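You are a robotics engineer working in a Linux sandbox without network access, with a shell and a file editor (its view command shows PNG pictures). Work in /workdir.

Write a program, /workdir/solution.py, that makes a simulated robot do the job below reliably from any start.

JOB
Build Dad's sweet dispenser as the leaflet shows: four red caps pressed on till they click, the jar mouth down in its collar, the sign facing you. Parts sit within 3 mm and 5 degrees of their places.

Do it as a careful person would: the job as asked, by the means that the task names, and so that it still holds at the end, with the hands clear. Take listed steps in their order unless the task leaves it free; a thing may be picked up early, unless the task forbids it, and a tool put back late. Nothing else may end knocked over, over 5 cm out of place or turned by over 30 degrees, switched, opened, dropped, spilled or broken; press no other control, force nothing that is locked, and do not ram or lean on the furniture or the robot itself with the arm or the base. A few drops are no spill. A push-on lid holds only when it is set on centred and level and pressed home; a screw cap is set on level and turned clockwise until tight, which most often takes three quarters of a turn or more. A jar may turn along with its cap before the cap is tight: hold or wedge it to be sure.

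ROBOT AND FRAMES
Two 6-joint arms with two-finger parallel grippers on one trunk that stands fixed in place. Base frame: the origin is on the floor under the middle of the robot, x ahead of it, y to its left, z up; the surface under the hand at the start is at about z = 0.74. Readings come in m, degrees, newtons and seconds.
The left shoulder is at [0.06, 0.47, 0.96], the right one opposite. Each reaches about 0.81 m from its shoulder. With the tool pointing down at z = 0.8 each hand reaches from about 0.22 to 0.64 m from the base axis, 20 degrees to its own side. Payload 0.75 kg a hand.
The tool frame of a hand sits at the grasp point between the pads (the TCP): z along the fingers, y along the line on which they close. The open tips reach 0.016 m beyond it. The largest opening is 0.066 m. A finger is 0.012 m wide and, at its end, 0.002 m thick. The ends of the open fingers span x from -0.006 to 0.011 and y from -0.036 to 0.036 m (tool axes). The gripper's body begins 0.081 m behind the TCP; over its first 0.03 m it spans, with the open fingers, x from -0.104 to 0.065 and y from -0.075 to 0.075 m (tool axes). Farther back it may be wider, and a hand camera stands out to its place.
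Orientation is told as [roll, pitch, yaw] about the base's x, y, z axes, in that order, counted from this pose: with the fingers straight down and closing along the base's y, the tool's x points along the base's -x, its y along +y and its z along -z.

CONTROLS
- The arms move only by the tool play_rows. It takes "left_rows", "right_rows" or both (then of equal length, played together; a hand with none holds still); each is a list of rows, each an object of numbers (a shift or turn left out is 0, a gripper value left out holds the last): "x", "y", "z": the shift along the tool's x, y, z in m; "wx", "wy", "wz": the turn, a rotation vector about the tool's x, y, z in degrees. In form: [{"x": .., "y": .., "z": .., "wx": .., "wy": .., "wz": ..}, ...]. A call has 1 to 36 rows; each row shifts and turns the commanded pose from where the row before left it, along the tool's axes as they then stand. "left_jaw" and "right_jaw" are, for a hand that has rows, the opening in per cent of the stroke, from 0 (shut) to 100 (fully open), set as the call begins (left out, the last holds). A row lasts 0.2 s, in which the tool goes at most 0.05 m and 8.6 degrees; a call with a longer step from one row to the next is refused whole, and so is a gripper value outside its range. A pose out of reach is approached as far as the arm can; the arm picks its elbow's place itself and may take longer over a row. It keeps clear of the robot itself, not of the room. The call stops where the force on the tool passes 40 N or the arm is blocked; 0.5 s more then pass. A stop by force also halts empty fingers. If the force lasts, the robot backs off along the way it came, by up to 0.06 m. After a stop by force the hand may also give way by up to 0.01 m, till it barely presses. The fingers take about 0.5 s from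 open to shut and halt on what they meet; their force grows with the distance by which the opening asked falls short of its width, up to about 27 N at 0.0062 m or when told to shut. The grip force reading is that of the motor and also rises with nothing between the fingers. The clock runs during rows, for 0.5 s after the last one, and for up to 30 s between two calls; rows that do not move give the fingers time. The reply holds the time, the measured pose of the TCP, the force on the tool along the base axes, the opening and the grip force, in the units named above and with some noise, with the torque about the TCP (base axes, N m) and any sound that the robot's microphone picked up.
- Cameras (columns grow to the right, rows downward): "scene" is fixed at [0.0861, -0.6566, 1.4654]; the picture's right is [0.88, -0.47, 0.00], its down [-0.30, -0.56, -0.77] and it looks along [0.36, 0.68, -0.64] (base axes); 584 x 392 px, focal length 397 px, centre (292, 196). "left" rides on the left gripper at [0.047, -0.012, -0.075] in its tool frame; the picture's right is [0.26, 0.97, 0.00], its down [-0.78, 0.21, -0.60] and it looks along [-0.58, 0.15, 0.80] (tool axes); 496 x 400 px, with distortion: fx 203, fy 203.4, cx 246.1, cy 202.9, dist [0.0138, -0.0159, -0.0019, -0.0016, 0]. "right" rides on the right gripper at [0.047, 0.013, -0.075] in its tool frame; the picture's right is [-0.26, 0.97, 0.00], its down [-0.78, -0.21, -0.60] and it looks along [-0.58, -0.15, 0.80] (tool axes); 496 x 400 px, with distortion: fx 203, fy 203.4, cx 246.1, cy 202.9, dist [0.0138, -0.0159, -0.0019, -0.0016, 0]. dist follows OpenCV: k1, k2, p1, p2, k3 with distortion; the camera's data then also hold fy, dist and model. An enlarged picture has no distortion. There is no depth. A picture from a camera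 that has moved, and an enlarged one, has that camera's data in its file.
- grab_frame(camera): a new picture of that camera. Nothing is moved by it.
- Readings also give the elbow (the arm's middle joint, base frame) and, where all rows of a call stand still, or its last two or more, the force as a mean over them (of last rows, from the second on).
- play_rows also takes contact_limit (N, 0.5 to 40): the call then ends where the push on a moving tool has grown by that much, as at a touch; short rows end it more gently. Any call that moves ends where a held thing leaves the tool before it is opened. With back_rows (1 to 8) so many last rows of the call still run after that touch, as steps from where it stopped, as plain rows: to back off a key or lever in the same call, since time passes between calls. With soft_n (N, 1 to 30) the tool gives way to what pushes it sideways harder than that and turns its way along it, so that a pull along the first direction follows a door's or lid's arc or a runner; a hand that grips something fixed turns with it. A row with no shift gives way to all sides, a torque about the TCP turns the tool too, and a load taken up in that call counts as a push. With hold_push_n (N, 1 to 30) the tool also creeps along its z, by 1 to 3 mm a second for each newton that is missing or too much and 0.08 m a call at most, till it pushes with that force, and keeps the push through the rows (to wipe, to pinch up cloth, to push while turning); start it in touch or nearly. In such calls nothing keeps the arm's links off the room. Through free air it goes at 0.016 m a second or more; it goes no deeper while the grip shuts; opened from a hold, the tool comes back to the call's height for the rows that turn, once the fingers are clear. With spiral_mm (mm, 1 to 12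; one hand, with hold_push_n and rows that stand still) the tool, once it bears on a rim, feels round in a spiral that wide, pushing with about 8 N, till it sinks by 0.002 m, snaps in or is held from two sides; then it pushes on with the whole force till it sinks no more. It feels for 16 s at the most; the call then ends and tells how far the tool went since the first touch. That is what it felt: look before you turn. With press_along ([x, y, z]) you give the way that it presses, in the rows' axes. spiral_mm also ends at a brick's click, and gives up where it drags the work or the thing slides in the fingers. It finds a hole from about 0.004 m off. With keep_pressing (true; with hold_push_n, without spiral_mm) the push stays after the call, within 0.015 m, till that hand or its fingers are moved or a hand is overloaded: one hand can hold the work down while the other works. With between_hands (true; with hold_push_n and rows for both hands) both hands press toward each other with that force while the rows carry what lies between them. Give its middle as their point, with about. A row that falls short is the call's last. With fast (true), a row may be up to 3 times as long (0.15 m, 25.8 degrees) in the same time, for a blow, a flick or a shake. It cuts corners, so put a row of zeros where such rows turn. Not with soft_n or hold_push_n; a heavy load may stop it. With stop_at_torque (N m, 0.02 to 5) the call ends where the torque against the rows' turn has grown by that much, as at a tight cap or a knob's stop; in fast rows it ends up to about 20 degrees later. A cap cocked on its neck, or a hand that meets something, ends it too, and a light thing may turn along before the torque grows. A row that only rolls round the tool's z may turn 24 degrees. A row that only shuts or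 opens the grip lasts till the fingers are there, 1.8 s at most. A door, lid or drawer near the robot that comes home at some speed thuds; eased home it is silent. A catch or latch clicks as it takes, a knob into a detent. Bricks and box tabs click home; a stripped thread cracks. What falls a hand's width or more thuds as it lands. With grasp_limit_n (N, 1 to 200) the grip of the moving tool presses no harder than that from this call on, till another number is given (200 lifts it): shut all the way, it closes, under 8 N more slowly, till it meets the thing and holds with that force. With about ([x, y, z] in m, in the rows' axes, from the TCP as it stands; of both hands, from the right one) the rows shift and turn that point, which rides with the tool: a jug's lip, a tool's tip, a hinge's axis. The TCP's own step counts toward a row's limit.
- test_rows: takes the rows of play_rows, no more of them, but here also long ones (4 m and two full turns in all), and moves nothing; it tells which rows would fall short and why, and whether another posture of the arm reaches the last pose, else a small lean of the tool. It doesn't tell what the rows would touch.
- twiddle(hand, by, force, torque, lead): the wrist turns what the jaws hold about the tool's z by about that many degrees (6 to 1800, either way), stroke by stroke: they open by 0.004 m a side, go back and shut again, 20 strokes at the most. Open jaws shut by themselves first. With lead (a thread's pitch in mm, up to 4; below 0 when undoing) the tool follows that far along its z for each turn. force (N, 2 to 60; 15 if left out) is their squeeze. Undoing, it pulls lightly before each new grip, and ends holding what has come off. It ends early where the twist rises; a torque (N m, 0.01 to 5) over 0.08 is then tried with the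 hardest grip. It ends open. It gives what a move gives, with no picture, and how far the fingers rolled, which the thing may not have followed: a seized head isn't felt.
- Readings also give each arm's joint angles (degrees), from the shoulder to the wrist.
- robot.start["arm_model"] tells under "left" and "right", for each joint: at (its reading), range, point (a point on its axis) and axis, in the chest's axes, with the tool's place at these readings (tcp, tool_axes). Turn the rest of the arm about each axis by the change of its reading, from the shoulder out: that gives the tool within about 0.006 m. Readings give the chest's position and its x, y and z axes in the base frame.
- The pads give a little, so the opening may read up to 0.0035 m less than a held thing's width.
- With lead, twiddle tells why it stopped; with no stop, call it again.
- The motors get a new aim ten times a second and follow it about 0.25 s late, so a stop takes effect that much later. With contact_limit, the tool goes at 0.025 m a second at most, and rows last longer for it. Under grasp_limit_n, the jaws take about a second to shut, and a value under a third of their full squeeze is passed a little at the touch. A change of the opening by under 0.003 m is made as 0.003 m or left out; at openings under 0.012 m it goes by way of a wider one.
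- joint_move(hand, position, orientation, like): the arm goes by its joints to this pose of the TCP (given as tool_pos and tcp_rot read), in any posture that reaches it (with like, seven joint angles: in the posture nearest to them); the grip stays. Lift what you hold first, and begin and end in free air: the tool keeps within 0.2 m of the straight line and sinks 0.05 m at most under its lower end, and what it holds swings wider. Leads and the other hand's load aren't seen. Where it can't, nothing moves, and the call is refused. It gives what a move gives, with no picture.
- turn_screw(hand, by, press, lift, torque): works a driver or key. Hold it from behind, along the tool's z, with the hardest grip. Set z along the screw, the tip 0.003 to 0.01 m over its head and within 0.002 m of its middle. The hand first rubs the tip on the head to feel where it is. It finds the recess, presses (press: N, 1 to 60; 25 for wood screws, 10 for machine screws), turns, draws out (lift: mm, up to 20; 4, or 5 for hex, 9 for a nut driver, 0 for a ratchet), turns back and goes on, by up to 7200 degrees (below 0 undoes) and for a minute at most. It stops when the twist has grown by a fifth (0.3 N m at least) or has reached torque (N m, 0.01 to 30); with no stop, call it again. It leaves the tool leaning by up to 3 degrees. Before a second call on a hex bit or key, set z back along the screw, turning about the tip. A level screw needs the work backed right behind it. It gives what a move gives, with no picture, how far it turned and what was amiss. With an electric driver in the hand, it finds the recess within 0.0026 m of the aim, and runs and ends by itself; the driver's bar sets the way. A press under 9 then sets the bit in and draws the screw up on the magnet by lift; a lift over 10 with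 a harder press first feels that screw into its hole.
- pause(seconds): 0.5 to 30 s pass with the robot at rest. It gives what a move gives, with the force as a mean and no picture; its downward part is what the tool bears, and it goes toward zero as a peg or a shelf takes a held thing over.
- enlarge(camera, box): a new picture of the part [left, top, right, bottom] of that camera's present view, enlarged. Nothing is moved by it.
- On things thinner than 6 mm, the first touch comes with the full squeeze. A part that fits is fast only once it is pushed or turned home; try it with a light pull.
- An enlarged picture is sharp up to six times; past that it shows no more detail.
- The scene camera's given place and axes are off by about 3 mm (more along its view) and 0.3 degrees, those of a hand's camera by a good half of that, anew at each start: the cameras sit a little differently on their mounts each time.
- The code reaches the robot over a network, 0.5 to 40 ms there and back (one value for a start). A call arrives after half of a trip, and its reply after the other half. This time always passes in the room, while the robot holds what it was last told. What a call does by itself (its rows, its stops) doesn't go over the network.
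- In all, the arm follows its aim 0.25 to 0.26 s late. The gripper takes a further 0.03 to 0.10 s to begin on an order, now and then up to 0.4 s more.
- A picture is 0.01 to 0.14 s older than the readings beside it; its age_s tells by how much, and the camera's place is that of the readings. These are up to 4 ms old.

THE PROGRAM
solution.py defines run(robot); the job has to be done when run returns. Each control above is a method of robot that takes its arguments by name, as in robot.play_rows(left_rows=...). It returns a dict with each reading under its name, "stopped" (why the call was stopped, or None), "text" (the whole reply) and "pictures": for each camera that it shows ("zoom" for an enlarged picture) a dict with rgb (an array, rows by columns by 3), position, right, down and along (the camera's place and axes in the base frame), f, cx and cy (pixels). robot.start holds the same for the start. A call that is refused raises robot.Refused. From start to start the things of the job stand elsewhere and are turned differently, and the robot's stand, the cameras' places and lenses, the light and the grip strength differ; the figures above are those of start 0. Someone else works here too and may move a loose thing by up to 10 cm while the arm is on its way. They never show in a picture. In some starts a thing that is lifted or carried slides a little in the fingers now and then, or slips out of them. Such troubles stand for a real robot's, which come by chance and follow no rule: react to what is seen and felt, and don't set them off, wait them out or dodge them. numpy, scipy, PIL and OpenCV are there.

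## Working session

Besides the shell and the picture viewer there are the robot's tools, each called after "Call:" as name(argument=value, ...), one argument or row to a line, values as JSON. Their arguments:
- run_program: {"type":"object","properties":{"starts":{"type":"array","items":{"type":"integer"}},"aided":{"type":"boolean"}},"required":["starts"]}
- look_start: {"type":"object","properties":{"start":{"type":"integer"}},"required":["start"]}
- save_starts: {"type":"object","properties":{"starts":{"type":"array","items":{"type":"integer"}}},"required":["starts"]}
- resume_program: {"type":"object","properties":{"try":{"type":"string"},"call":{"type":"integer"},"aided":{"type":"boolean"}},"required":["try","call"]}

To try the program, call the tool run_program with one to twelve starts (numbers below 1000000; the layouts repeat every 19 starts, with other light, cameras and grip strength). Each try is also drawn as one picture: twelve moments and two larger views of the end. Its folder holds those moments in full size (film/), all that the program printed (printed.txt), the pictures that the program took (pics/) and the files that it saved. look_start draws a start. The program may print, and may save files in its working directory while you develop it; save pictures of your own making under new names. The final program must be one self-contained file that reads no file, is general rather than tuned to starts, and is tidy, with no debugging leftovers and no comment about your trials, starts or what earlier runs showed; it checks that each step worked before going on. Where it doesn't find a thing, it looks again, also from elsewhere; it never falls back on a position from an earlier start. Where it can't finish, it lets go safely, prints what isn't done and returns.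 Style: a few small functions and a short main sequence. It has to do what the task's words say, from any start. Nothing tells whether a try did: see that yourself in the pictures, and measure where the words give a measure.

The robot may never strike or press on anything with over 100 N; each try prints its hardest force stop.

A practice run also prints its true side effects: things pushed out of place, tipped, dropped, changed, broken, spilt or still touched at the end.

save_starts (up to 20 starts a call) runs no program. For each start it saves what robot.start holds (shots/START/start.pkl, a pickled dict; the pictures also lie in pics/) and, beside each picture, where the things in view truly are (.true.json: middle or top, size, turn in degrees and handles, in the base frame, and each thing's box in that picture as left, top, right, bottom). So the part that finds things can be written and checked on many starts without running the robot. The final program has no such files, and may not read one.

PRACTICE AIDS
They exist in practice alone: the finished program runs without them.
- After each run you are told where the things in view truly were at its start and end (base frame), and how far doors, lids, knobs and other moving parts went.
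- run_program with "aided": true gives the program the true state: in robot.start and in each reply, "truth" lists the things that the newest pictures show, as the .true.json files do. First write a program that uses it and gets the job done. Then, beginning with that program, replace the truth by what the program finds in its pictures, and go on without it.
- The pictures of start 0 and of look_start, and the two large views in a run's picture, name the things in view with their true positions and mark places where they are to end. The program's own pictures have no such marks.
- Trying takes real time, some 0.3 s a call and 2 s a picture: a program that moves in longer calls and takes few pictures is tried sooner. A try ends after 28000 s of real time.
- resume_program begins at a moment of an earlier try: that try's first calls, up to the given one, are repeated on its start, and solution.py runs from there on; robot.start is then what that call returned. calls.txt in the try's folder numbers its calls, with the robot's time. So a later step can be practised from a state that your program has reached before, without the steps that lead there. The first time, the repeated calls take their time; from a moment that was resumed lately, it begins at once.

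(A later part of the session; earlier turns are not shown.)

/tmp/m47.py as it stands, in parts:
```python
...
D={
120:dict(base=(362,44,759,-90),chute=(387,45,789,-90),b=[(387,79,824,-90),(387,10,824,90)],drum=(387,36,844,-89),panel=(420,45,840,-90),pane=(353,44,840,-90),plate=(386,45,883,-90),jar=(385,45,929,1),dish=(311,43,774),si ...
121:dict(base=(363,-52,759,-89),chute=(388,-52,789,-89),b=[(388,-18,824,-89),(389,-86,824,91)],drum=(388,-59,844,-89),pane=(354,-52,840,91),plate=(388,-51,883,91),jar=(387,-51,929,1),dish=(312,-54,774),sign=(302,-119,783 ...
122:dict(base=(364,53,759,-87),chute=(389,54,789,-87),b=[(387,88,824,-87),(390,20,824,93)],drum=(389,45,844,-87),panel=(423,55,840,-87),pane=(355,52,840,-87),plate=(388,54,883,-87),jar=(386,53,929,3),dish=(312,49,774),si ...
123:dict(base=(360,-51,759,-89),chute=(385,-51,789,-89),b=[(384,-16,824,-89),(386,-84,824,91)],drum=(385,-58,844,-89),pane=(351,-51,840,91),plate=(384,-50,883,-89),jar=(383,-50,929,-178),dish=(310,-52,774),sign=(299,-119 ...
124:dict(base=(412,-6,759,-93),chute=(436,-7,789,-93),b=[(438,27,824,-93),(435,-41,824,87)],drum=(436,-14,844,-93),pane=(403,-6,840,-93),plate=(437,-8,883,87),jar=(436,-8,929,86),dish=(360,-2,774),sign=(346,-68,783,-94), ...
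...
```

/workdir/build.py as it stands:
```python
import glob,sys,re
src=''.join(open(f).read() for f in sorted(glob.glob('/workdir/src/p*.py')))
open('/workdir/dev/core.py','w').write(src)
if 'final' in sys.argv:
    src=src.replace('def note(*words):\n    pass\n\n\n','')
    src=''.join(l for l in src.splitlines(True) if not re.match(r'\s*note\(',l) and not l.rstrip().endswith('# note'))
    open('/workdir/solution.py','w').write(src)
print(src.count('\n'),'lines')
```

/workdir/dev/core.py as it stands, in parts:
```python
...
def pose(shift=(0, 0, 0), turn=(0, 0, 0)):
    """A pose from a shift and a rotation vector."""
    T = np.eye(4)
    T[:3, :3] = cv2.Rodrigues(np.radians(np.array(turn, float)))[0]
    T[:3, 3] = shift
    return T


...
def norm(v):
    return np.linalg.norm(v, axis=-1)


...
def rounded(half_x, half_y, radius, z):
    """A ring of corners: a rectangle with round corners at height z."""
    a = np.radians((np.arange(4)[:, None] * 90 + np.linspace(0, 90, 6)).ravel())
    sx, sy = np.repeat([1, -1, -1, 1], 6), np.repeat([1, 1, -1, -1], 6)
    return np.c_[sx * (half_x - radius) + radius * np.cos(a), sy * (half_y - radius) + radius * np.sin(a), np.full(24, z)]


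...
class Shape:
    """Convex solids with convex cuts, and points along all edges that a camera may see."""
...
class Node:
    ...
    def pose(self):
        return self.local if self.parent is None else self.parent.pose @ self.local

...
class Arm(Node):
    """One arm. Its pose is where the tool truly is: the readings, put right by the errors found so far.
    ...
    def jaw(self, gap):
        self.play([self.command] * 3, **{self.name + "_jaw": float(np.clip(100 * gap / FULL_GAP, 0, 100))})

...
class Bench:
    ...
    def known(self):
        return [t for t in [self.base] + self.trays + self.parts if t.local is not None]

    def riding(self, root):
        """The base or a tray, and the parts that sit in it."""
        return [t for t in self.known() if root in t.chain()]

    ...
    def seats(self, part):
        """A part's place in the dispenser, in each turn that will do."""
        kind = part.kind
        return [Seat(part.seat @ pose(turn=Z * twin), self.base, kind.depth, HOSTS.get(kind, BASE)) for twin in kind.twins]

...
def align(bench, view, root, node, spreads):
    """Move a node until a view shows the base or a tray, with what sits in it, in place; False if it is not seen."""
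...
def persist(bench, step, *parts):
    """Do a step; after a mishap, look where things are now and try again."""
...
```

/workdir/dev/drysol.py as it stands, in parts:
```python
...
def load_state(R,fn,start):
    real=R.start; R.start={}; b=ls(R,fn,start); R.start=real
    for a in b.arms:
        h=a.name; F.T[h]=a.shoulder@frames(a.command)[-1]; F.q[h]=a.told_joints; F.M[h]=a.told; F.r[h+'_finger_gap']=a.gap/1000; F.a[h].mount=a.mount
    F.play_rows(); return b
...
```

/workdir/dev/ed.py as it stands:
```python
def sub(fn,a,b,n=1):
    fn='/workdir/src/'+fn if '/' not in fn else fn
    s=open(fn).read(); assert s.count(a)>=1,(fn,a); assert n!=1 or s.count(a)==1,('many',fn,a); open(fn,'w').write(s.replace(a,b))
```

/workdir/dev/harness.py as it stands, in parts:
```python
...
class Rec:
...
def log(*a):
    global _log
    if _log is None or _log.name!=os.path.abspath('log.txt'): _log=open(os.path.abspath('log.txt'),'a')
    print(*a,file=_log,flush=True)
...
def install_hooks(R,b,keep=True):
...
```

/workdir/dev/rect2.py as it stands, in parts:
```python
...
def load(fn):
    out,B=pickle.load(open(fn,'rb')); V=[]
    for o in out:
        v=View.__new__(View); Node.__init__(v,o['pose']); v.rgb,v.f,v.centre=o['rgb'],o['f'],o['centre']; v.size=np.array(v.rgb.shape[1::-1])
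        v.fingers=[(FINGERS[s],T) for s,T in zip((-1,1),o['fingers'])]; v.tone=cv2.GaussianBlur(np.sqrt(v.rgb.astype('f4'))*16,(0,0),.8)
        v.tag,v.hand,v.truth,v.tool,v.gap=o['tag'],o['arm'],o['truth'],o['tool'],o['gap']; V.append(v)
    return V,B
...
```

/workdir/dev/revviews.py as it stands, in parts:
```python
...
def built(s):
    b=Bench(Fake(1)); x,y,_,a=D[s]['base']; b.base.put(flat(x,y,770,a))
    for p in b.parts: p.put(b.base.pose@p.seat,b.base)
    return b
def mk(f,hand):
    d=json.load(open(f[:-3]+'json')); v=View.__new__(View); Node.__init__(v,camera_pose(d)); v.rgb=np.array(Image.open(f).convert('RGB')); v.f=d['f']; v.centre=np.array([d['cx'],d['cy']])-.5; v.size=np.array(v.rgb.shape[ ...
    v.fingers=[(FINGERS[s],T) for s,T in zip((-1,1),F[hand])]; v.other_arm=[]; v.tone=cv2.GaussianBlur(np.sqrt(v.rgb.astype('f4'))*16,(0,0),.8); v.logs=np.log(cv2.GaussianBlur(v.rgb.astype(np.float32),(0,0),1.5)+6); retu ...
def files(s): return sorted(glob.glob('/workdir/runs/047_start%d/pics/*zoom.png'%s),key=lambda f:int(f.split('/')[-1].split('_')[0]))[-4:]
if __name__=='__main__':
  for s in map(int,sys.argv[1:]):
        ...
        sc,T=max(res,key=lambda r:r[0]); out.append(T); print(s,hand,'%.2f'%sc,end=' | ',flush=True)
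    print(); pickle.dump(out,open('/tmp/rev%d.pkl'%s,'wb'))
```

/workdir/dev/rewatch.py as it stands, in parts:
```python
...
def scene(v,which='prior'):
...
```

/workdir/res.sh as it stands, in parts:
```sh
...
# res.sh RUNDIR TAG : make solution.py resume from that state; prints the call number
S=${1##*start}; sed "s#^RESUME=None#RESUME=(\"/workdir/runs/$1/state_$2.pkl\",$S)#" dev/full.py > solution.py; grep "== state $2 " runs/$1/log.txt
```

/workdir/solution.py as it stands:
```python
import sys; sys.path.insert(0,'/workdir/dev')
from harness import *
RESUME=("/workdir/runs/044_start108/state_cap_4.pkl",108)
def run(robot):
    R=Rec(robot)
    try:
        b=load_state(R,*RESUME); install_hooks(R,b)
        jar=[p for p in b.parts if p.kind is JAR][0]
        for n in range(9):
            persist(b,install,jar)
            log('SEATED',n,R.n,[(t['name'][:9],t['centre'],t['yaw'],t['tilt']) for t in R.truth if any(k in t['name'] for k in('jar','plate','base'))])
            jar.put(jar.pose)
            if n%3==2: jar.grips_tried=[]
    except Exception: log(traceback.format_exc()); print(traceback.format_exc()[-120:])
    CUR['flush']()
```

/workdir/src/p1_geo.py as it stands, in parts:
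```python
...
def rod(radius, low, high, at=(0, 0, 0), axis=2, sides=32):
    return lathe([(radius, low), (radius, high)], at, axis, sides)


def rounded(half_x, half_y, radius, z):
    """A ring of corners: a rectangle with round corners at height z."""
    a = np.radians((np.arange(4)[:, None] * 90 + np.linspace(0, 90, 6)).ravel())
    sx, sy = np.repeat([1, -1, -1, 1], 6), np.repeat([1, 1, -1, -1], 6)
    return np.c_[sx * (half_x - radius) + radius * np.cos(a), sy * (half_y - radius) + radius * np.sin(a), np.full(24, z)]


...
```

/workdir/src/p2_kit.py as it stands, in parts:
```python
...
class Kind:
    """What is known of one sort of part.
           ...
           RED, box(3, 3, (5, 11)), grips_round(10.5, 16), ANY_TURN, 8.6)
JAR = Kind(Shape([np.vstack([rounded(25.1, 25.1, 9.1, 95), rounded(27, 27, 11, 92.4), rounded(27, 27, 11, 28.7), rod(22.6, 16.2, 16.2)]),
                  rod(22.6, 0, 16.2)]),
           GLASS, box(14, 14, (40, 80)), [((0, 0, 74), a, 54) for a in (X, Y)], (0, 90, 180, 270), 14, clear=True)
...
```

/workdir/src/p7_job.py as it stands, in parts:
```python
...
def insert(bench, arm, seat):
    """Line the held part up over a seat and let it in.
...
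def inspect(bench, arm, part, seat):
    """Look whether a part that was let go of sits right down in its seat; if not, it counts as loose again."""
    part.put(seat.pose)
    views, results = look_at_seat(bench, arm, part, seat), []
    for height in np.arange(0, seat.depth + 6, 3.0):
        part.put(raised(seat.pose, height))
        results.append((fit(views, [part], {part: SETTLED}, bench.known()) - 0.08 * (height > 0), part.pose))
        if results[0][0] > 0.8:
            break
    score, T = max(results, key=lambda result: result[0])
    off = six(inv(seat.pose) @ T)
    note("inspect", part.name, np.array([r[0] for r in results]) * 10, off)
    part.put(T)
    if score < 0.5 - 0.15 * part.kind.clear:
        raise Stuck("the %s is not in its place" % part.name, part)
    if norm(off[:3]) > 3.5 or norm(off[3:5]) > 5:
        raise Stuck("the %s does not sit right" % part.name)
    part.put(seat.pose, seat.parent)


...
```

View /tmp/m.png

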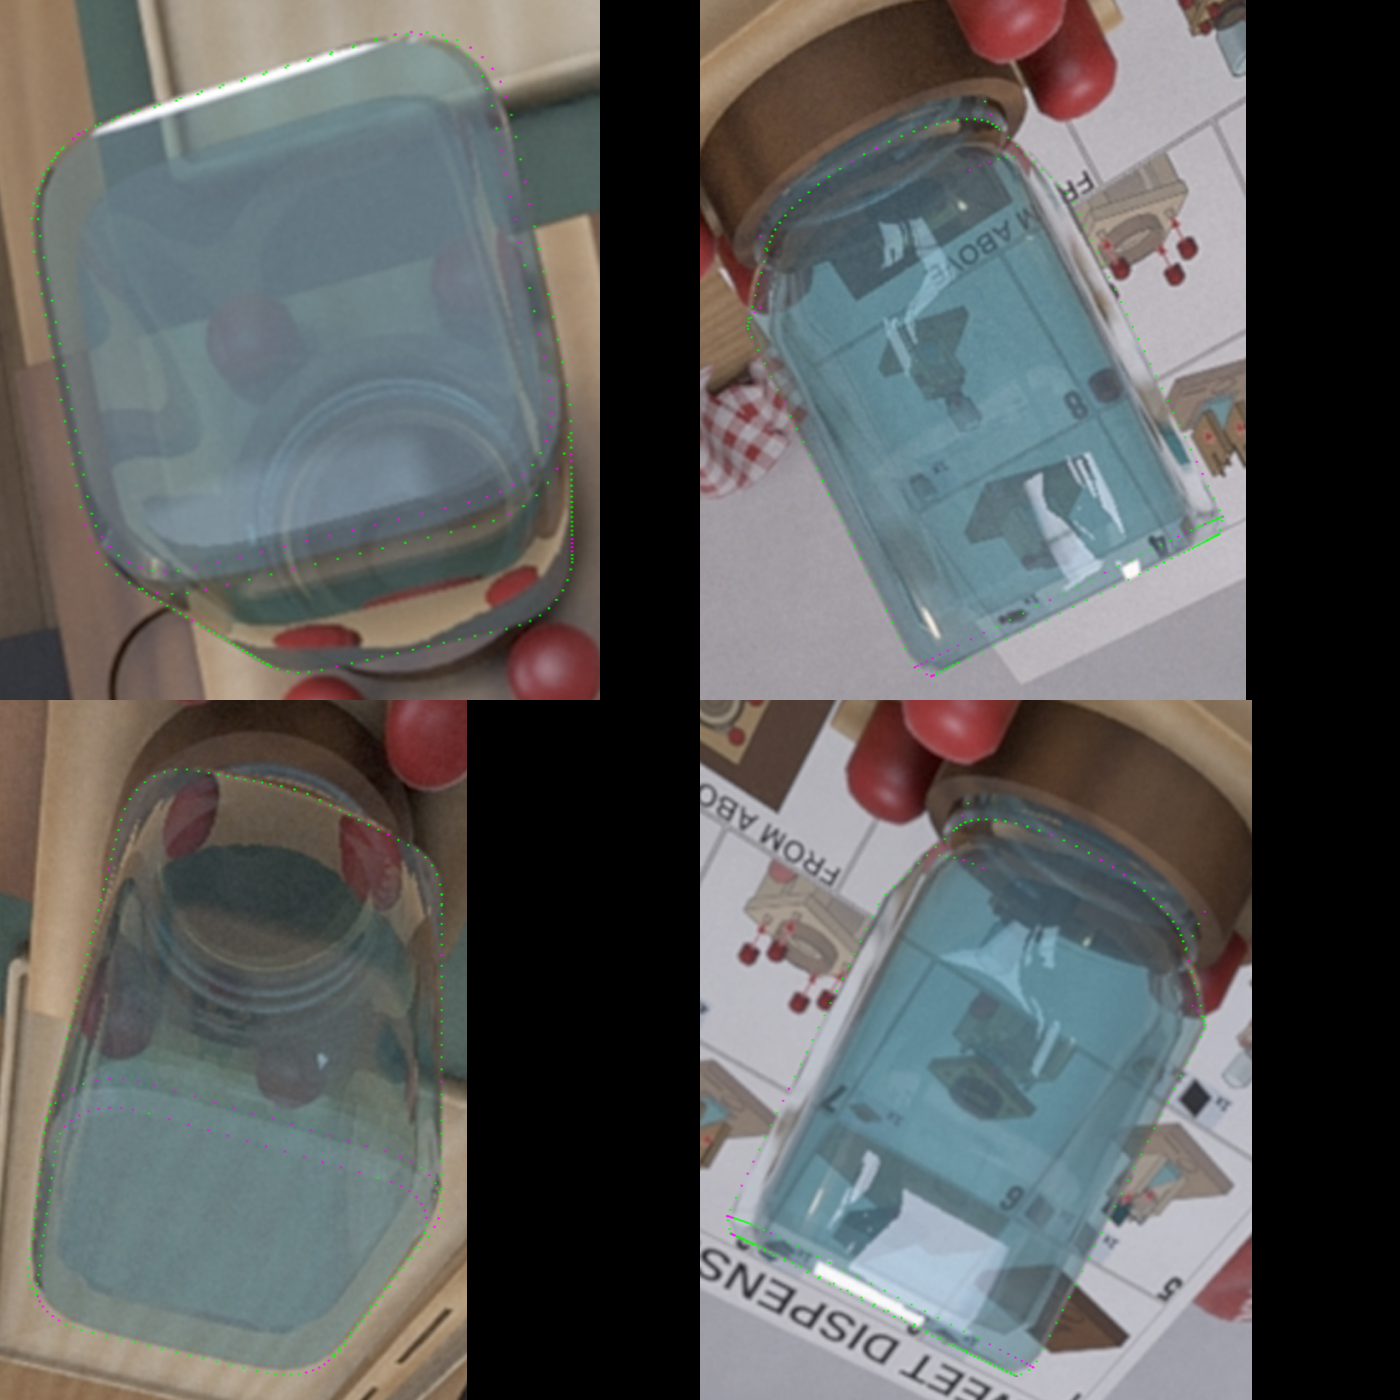

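```bash
cd /workdir/dev && cat > jarpar.py <<'E'
from revviews import *
L=(2,2,.2,.1,.1,2); sets=[]
for l in open('/workdir/runs/051_start108/log.txt'):
    if not l.startswith('SEATED'): continue
    n=int(l.split()[2]); tr=eval(l.split(None,3)[3]); T={t[0][:3]:np.array(t[1])*1000 for t in tr}
    V=[lv('/workdir/runs/051_start108/v/%03d.pkl'%k) for k in (n-1,n)]
    b=scene(V[0],'post'); jar=[p for p in b.parts if p.kind is JAR][0]; plate=[p for p in b.parts if p.kind is PLATE][0]
    seat=min(b.seats(jar),key=lambda s:norm(six(inv(s.pose)@jar.pose)[3:])); jar.put(seat.pose); align(b,V[1],b.base,V[1],ASKEW)
    fit(V,b.riding(b.base),{plate:L,**{v:ASKEW for v in V}},b.known())
    sets.append((V,b,jar,seat.pose,(T['upt']-T['oak'])[:2]-[25,0]))
for s in D:
    V=[mk(f,h) for f,h in zip(files(s),('left','left','right','right'))]; b=built(s); jar=[p for p in b.parts if p.kind is JAR][0]; plate=[p for p in b.parts if p.kind is PLATE][0]
    for v,T in zip(V,pickle.load(open('/tmp/rev%d.pkl'%s,'rb'))): v.local=T
    fit(V,[t for t in b.riding(b.base) if t is not jar],{plate:L,**{v:ASKEW for v in V}},b.known())
    sets.append((V,b,jar,jar.pose,np.array(D[s]['jar'][:2])-jar.pose[:2,3]))
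def shape(h=27,r=11,top=95,ch=1.9,cz=2.6,sh=28.7,nk=22.6,nz=16.2):
    return Shape([np.vstack([rounded(h-ch,h-ch,r-ch,top),rounded(h,h,r,top-cz),rounded(h,h,r,sh),rod(nk,nz,nz)]),rod(nk,0,nz)])
def test(**k):
    S=shape(**k); sc=[]; er=[]
    for V,b,jar,T,tr in sets:
        jar.shape=S; jar.put(T); sc.append(fit(V,[jar],{jar:L},b.known())); er.append((jar.pose-T)[:2,3]-tr)
    er=np.array(er); f=lambda a:'(%.2f %.2f)'%tuple(a)
    print(k,'score %.3f %.3f'%(np.mean(sc[:9]),np.mean(sc[9:])),'bias',f(er[:9].mean(0)),f(er[9:].mean(0)),'sd',f(er[:9].std(0)),f(er[9:].std(0)),flush=True)
    return np.mean(sc)
if __name__=='__main__':
    for k in eval(sys.argv[1]): test(**k)
E
(timeout 570 python3 jarpar.py "[{}]+[dict(r=x) for x in (10,12,13,14,15)]+[dict(h=x) for x in (26.5,26.75,27.25)]" > /tmp/l1.txt 2>&1 & timeout 570 python3 jarpar.py "[dict(top=x) for x in (94,94.5,95.5)]+[dict(sh=x) for x in (27,30.5)]+[dict(nz=x) for x in (15,17.5,19)]+[dict(ch=1,cz=1.5),dict(ch=3,cz=3.5)]" > /tmp/l2.txt 2>&1; wait); cat /tmp/l1.txt /tmp/l2.txt; python3 - <<'E'
import json
for t in json.load(open(__import__('glob').glob('/workdir/shots/0/pics/*scene*.true.json')[0]))['things']:
    if 'jar' in t['name']: print(t)
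E
```

```text
{} score 0.763 0.838 bias (0.70 0.26) (1.03 -0.09) sd (0.89 0.55) (0.63 0.52)
{'r': 10} score 0.738 0.821 bias (0.71 0.30) (1.29 -0.10) sd (0.97 0.69) (0.63 0.59)
{'r': 12} score 0.780 0.848 bias (0.67 0.21) (0.86 -0.04) sd (0.87 0.56) (0.66 0.50)
{'r': 13} score 0.789 0.858 bias (0.69 0.28) (0.71 -0.05) sd (0.82 0.57) (0.72 0.50)
{'r': 14} score 0.783 0.861 bias (0.63 0.34) (0.45 -0.13) sd (0.80 0.56) (0.82 0.48)
{'r': 15} score 0.762 0.857 bias (0.56 0.40) (0.21 -0.15) sd (0.78 0.60) (0.78 0.50)
{'h': 26.5} score 0.795 0.866 bias (0.58 0.22) (0.63 -0.09) sd (0.79 0.60) (0.71 0.54)
{'h': 26.75} score 0.786 0.852 bias (0.71 0.23) (0.82 -0.04) sd (0.86 0.63) (0.66 0.49)
{'h': 27.25} score 0.740 0.815 bias (0.69 0.36) (1.29 -0.12) sd (0.98 0.65) (0.63 0.61)
{'top': 94} score 0.755 0.813 bias (0.69 0.25) (1.15 -0.02) sd (0.85 0.59) (0.66 0.56)
{'top': 94.5} score 0.765 0.828 bias (0.68 0.26) (1.11 -0.06) sd (0.85 0.57) (0.63 0.56)
{'top': 95.5} score 0.753 0.840 bias (0.72 0.31) (0.95 -0.10) sd (0.87 0.57) (0.64 0.49)
{'sh': 27} score 0.760 0.831 bias (0.68 0.23) (1.10 -0.08) sd (0.90 0.61) (0.62 0.54)
{'sh': 30.5} score 0.756 0.835 bias (0.67 0.30) (0.97 -0.07) sd (0.90 0.53) (0.64 0.57)
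{'nz': 15} score 0.752 0.826 bias (0.74 0.38) (0.73 -0.08) sd (0.81 0.63) (0.62 0.45)
{'nz': 17.5} score 0.751 0.836 bias (0.61 0.33) (0.77 -0.03) sd (0.83 0.63) (0.60 0.44)
{'nz': 19} score 0.733 0.834 bias (0.63 0.36) (0.82 -0.05) sd (0.90 0.61) (0.61 0.46)
{'ch': 1, 'cz': 1.5} score 0.747 0.824 bias (0.88 0.42) (0.87 -0.05) sd (0.85 0.54) (0.66 0.51)
{'ch': 3, 'cz': 3.5} score 0.754 0.816 bias (0.60 0.04) (1.02 -0.10) sd (0.76 0.60) (0.65 0.51)
{'name': 'upturned glass jar', 'centre': [0.375, -0.371, 0.793], 'size': [0.054, 0.054, 0.095], 'yaw': 89.0, 'tilt': 0, 'foot_top_z': [0.746, 0.841], 'box': [338, 311, 377, 365]}
```

```bash
cd /workdir/dev && (timeout 500 python3 jarpar.py "[dict(r=13.5,h=26.8),dict(r=13,h=26.6),dict(r=13.5,h=26.8,nz=17),dict(r=13.5,h=26.8,top=94.8,ch=2.2)]" > /tmp/l1.txt 2>&1 & timeout 500 python3 jarpar.py "[dict(r=13,h=26.8),dict(r=14,h=26.8),dict(r=13.5,h=26.8,sh=30),dict(r=13.5,h=26.8,nk=22)]" > /tmp/l2.txt 2>&1; wait); cat /tmp/l1.txt /tmp/l2.txt; cd ..; python3 - <<'E'
import re,glob,numpy as np,collections
R=collections.defaultdict(list)
for f in glob.glob('/workdir/runs/04[3-6]_*/log.txt')+glob.glob('/workdir/runs/051*/log.txt'):
    for l in open(f):
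        m=re.match(r'#\d+ inspect (.*?) \[.*\] \[(.*)\]',l)
        if m: R[m[1].split()[-1] if 'cap' not in m[1] else 'cap'].append(np.linalg.norm(np.array(m[2].split(),float)[:3]))
for k,v in R.items(): print(k,len(v),np.round(sorted(v)[-4:],1))
E
```

```text
{'r': 13.5, 'h': 26.8} score 0.781 0.866 bias (0.59 0.28) (0.35 -0.14) sd (0.78 0.60) (0.82 0.49)
{'r': 13, 'h': 26.6} score 0.793 0.871 bias (0.52 0.26) (0.24 -0.18) sd (0.81 0.63) (0.82 0.51)
{'r': 13.5, 'h': 26.8, 'nz': 17} score 0.794 0.870 bias (0.53 0.28) (0.30 -0.08) sd (0.67 0.64) (0.76 0.47)
{'r': 13.5, 'h': 26.8, 'top': 94.8, 'ch': 2.2} score 0.801 0.870 bias (0.46 0.24) (0.43 -0.12) sd (0.72 0.66) (0.81 0.50)
{'r': 13, 'h': 26.8} score 0.785 0.868 bias (0.67 0.29) (0.51 -0.10) sd (0.82 0.59) (0.79 0.49)
{'r': 14, 'h': 26.8} score 0.777 0.864 bias (0.54 0.29) (0.20 -0.16) sd (0.77 0.60) (0.80 0.49)
{'r': 13.5, 'h': 26.8, 'sh': 30} score 0.782 0.856 bias (0.60 0.30) (0.32 -0.14) sd (0.77 0.60) (0.85 0.54)
{'r': 13.5, 'h': 26.8, 'nk': 22} score 0.787 0.864 bias (0.59 0.29) (0.33 -0.08) sd (0.71 0.63) (0.78 0.48)
chute 20 [0.9 0.9 0.9 1.1]
board 40 [0.8 0.8 0.9 1. ]
drum 20 [1.4 1.4 1.5 1.8]
pane 19 [0.8 0.8 1.1 1.5]
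panel 19 [1.  1.1 1.3 1.5]
plate 19 [0.9 0.9 1.  1.1]
jar 28 [1.9 2.  2.  2. ]
dish 18 [1.2 1.3 1.4 1.5]
sign 18 [1.7 1.7 1.7 1.9]
```

```bash
cd /workdir/dev && python3 - <<'E'
from ed import sub
sub('p2_kit.py','''JAR = Kind(Shape([np.vstack([rounded(25.1, 25.1, 9.1, 95), rounded(27, 27, 11, 92.4), rounded(27, 27, 11, 28.7), rod(22.6, 16.2, 16.2)]),
                  rod(22.6, 0, 16.2)]),''','''JAR = Kind(Shape([np.vstack([rounded(24.6, 11.3, 94.8), rounded(26.8, 13.5, 92.2), rounded(26.8, 13.5, 28.7), rod(22.6, 17, 17)]),
                  rod(22.6, 0, 17)]),''')
sub('p1_geo.py','''def rounded(half_x, half_y, radius, z):
    """A ring of corners: a rectangle with round corners at height z."""''','''def rounded(half, radius, z):
    """A ring of corners: a square with round corners at height z."""''')
sub('p1_geo.py','sx * (half_x - radius) + radius * np.cos(a), sy * (half_y - radius)','sx * (half - radius) + radius * np.cos(a), sy * (half - radius)')
sub('p7_job.py','norm(off[:3]) > 3.5 or','norm(off[:3]) > 3 or')
E
cd .. && grep -n "rounded(" src/* | cut -c1-80; python3 build.py && ./res.sh 043_start76 cap_4 && timeout 500 python3 dev/drysol.py | tail -4 | cut -c1-200
cat > dev/explift.py <<'E'
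import sys; sys.path.insert(0,'/workdir/dev')
from harness import *
RESUME=None
def run(robot):
    R=Rec(robot)
    try:
        b=load_state(R,*RESUME); install_hooks(R,b); jaw=Arm.jaw; todo=[1]
        def loose(a,gap):
            if gap==0 and todo: todo.pop(); gap=20
            jaw(a,gap)
        Arm.jaw=loose
        for p in b.parts[1:3]: persist(b,install,p)
        Arm.jaw=jaw
    except Exception: log(traceback.format_exc()); print(traceback.format_exc()[-120:])
    CUR['flush']()
E
sed "s#^RESUME=None#RESUME=(\"/workdir/runs/044_start108/state_chute.pkl\",108)#" dev/explift.py > solution.py; grep "== state chute" runs/044_start108/log.txt
```

```text
src/p1_geo.py:109:def rounded(half, radius, z):
src/p2_kit.py:105:JAR = Kind(Shape([np.vstack([rounded(24.6, 11.3, 94.8), rounde
1885 lines
== state cap_4 call 640 time 1240.5 1282.5 cpu 104
#776 review sign [9. 9. 9. 9.] [7.6 7.6 7.2 6.8]
== state review call 776 time 0.0 0.0 cpu 8
DONE
The dispenser is built.
== state chute call 123 time 285.1 235.0 cpu 44
```

Call:
resume_program(
  try="044_start108",
  call=123,
)

```text
start 108: the program ran to its end; ended at 595 s after 159 calls; force stops 0; side effects: none; picture: runs/052_start108/film.png
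truly, at the start (base frame, m): oak dispenser base middle [0.519, 0.018, 0.759], turned -76.0 degrees; sweet chute middle [0.546, 0.23, 0.765], turned -90.0 degrees; grooved side board middle [0.546, 0.345, 0.816], turned -90.0 degrees; grooved side board middle [0.545, 0.415, 0.816], turned -90.0 degrees; dosing drum middle [0.4, 0.262, 0.773], turned -90.0 degrees; dispenser panel middle [0.58, -0.27, 0.78], turned -90.0 degrees; acrylic pane middle [0.58, -0.362, 0.78], turned -90.0 degrees; collared top plate middle [0.425, -0.217, 0.759], turned -136.0 degrees; upturned glass jar middle [0.358, -0.377, 0.793], turned -109.0 degrees; sweet dish middle [0.434, 0.393, 0.755], turned 18.0 degrees; chalkboard sign middle [0.58, -0.178, 0.773], turned -90.0 degrees; dowel cap middle [0.51, -0.162, 0.754], turned -90.0 degrees; dowel cap middle [0.435, -0.367, 0.754], turned 148.0 degrees; dowel cap middle [0.51, -0.222, 0.754], turned -90.0 degrees; dowel cap middle [0.478, -0.338, 0.754], turned -23.0 degrees; fittings tray middle [0.475, -0.27, 0.751], turned -90.0 degrees
truly, at the end (base frame, m): oak dispenser base middle [0.37, 0.015, 0.759], turned -89.0 degrees; sweet chute middle [0.395, 0.015, 0.789], turned -89.0 degrees; grooved side board middle [0.395, -0.019, 0.824], turned 91.0 degrees; grooved side board middle [0.394, 0.049, 0.824], turned -89.0 degrees; dosing drum middle [0.401, 0.262, 0.773], turned -90.0 degrees; dispenser panel middle [0.58, -0.27, 0.78], turned -90.0 degrees; acrylic pane middle [0.58, -0.362, 0.78], turned -90.0 degrees; collared top plate middle [0.425, -0.217, 0.759], turned -136.0 degrees; upturned glass jar middle [0.358, -0.377, 0.793], turned -109.0 degrees; sweet dish middle [0.434, 0.393, 0.755], turned 18.0 degrees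; dowel cap middle [0.51, -0.162, 0.754], turned -90.0 degrees; dowel cap middle [0.435, -0.367, 0.754], turned 148.0 degrees; dowel cap middle [0.478, -0.338, 0.754], turned -23.0 degrees; fittings tray middle [0.475, -0.27, 0.751], turned -90.0 degrees; woodwork tray middle [0.476, 0.315, 0.759], turned -90.0 degrees; sweet dispenser leaflet middle [0.788, 0.069, 0.873], turned -90.0 degrees
Mishap: the right side board has not come up with the hand
```

```bash
cd /workdir && r=$(ls -d runs/052*); cat $r/printed.txt; grep -E "lifted|plan |STUCK|inspect| gap|find " $r/log.txt | sed -E 's/ +/ /g' | cut -c1-160
```

```text
Mishap: the right side board has not come up with the hand
#123 plan right side board left False 8.4 [ 0. 3. 83. 127.3 -127.3 0. ]
#131 gap 20.0 17.8 [-0. -0.1 -0.3]
#133 lifted right side board [4.5 3.4 3.7 3.1 4.6 4.9 7.4 7.4] 0.0
#137 STUCK the right side board has not come up with the hand
#144 plan right side board left False 8.5 [ 0. -6.6 81.3 -116.4 -116.4 -20.5]
#151 gap 17.5 17.8 [-0.3 -0.1 -0.2]
#153 lifted right side board [9.] 1.0
#171 plan right side board right True 2.6 [ 0. 8.1 80. 110.4 -110.4 29.6]
#181 gap 17.5 17.8 [-0.6 -0. 0.1]
#183 lifted right side board [9.6] 1.0
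#235 inspect right side board [9.5] [-0.4 0.2 -0.5 -0.2 -0.3 0.3]
#235 plan left side board left True 1.1 [ 0. -0.9 83.4 -116.4 116.4 20.5]
#245 gap 17.5 17.8 [0.3 0.1 0.1]
#247 lifted left side board [8.9] 1.0
#282 inspect left side board [9.3] [-0.2 -0.1 -0.2 0.1 0.1 -0.2]
```

```bash
cd /workdir && python3 build.py final && python3 dev/lint.py; python3 -m py_compile solution.py && grep -nE "note\(|open\(|pickle|truth|/workdir" solution.py; cp solution.py solution_053.py; rm -rf src_bak_053; cp -r src src_bak_053; diff solution_047.py solution.py
```

```text
1861 lines
180 functions, longest [(28, 'drag'), (27, 'insert'), (26, 'plan_move'), (26, 'fit'), (23, 'rank_poses')] max width 143
109,110c109,110
< def rounded(half_x, half_y, radius, z):
<     """A ring of corners: a rectangle with round corners at height z."""
---
> def rounded(half, radius, z):
>     """A ring of corners: a square with round corners at height z."""
113c113
<     return np.c_[sx * (half_x - radius) + radius * np.cos(a), sy * (half_y - radius) + radius * np.sin(a), np.full(24, z)]
---
>     return np.c_[sx * (half - radius) + radius * np.cos(a), sy * (half - radius) + radius * np.sin(a), np.full(24, z)]
327,328c327,328
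< JAR = Kind(Shape([np.vstack([rounded(25.1, 25.1, 9.1, 95), rounded(27, 27, 11, 92.4), rounded(27, 27, 11, 28.7), rod(22.6, 16.2, 16.2)]),
<                   rod(22.6, 0, 16.2)]),
---
> JAR = Kind(Shape([np.vstack([rounded(24.6, 11.3, 94.8), rounded(26.8, 13.5, 92.2), rounded(26.8, 13.5, 28.7), rod(22.6, 17, 17)]),
>                   rod(22.6, 0, 17)]),
1432a1433,1447
> def lifted_share(bench, arm, start):
>     """Look what share of the hand's lift the held part has gone along from where it stood, and allow for that."""
>     part, holds, results = arm.load, (start @ inv(arm.load.local), arm.hold.pose), []
>     view = arm.picture(np.vstack([part.corners, apply(start, part.shape.corners)]), 1.25)
>     for share in np.linspace(1, 0, 8):
>         arm.hold.put(between(*holds, share), arm)
>         if results and (results[0][0] > 0.75 or part.corners[:, 2].max() < apply(arm.pose, TIP)[2]):
>             break
>         results.append((fit([view], [part], in_hand(arm), bench.known()) - 0.15 * (share < 1), share))
>     score, share = max(results)
>     share = share if score > 0.45 else 1
>     arm.hold.put(between(*holds, share), arm)
>     return share
> 
> 
1434c1449
<     """Take a part and lift it out of where it stands."""
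---
>     """Take a part and lift it out of where it stands; if it stays behind, let go of it again."""
1436a1452
>     start, parent = part.pose, part.parent
1440a1457,1459
>     if lifted_share(bench, arm, start) < 0.2:
>         release(bench, arm, start, parent)
>         raise Stuck("the %s has not come up with the hand" % part.name)
1654c1673
<     if norm(off[:3]) > 3.5 or norm(off[3:5]) > 5:
---
>     if norm(off[:3]) > 3 or norm(off[3:5]) > 5:
```

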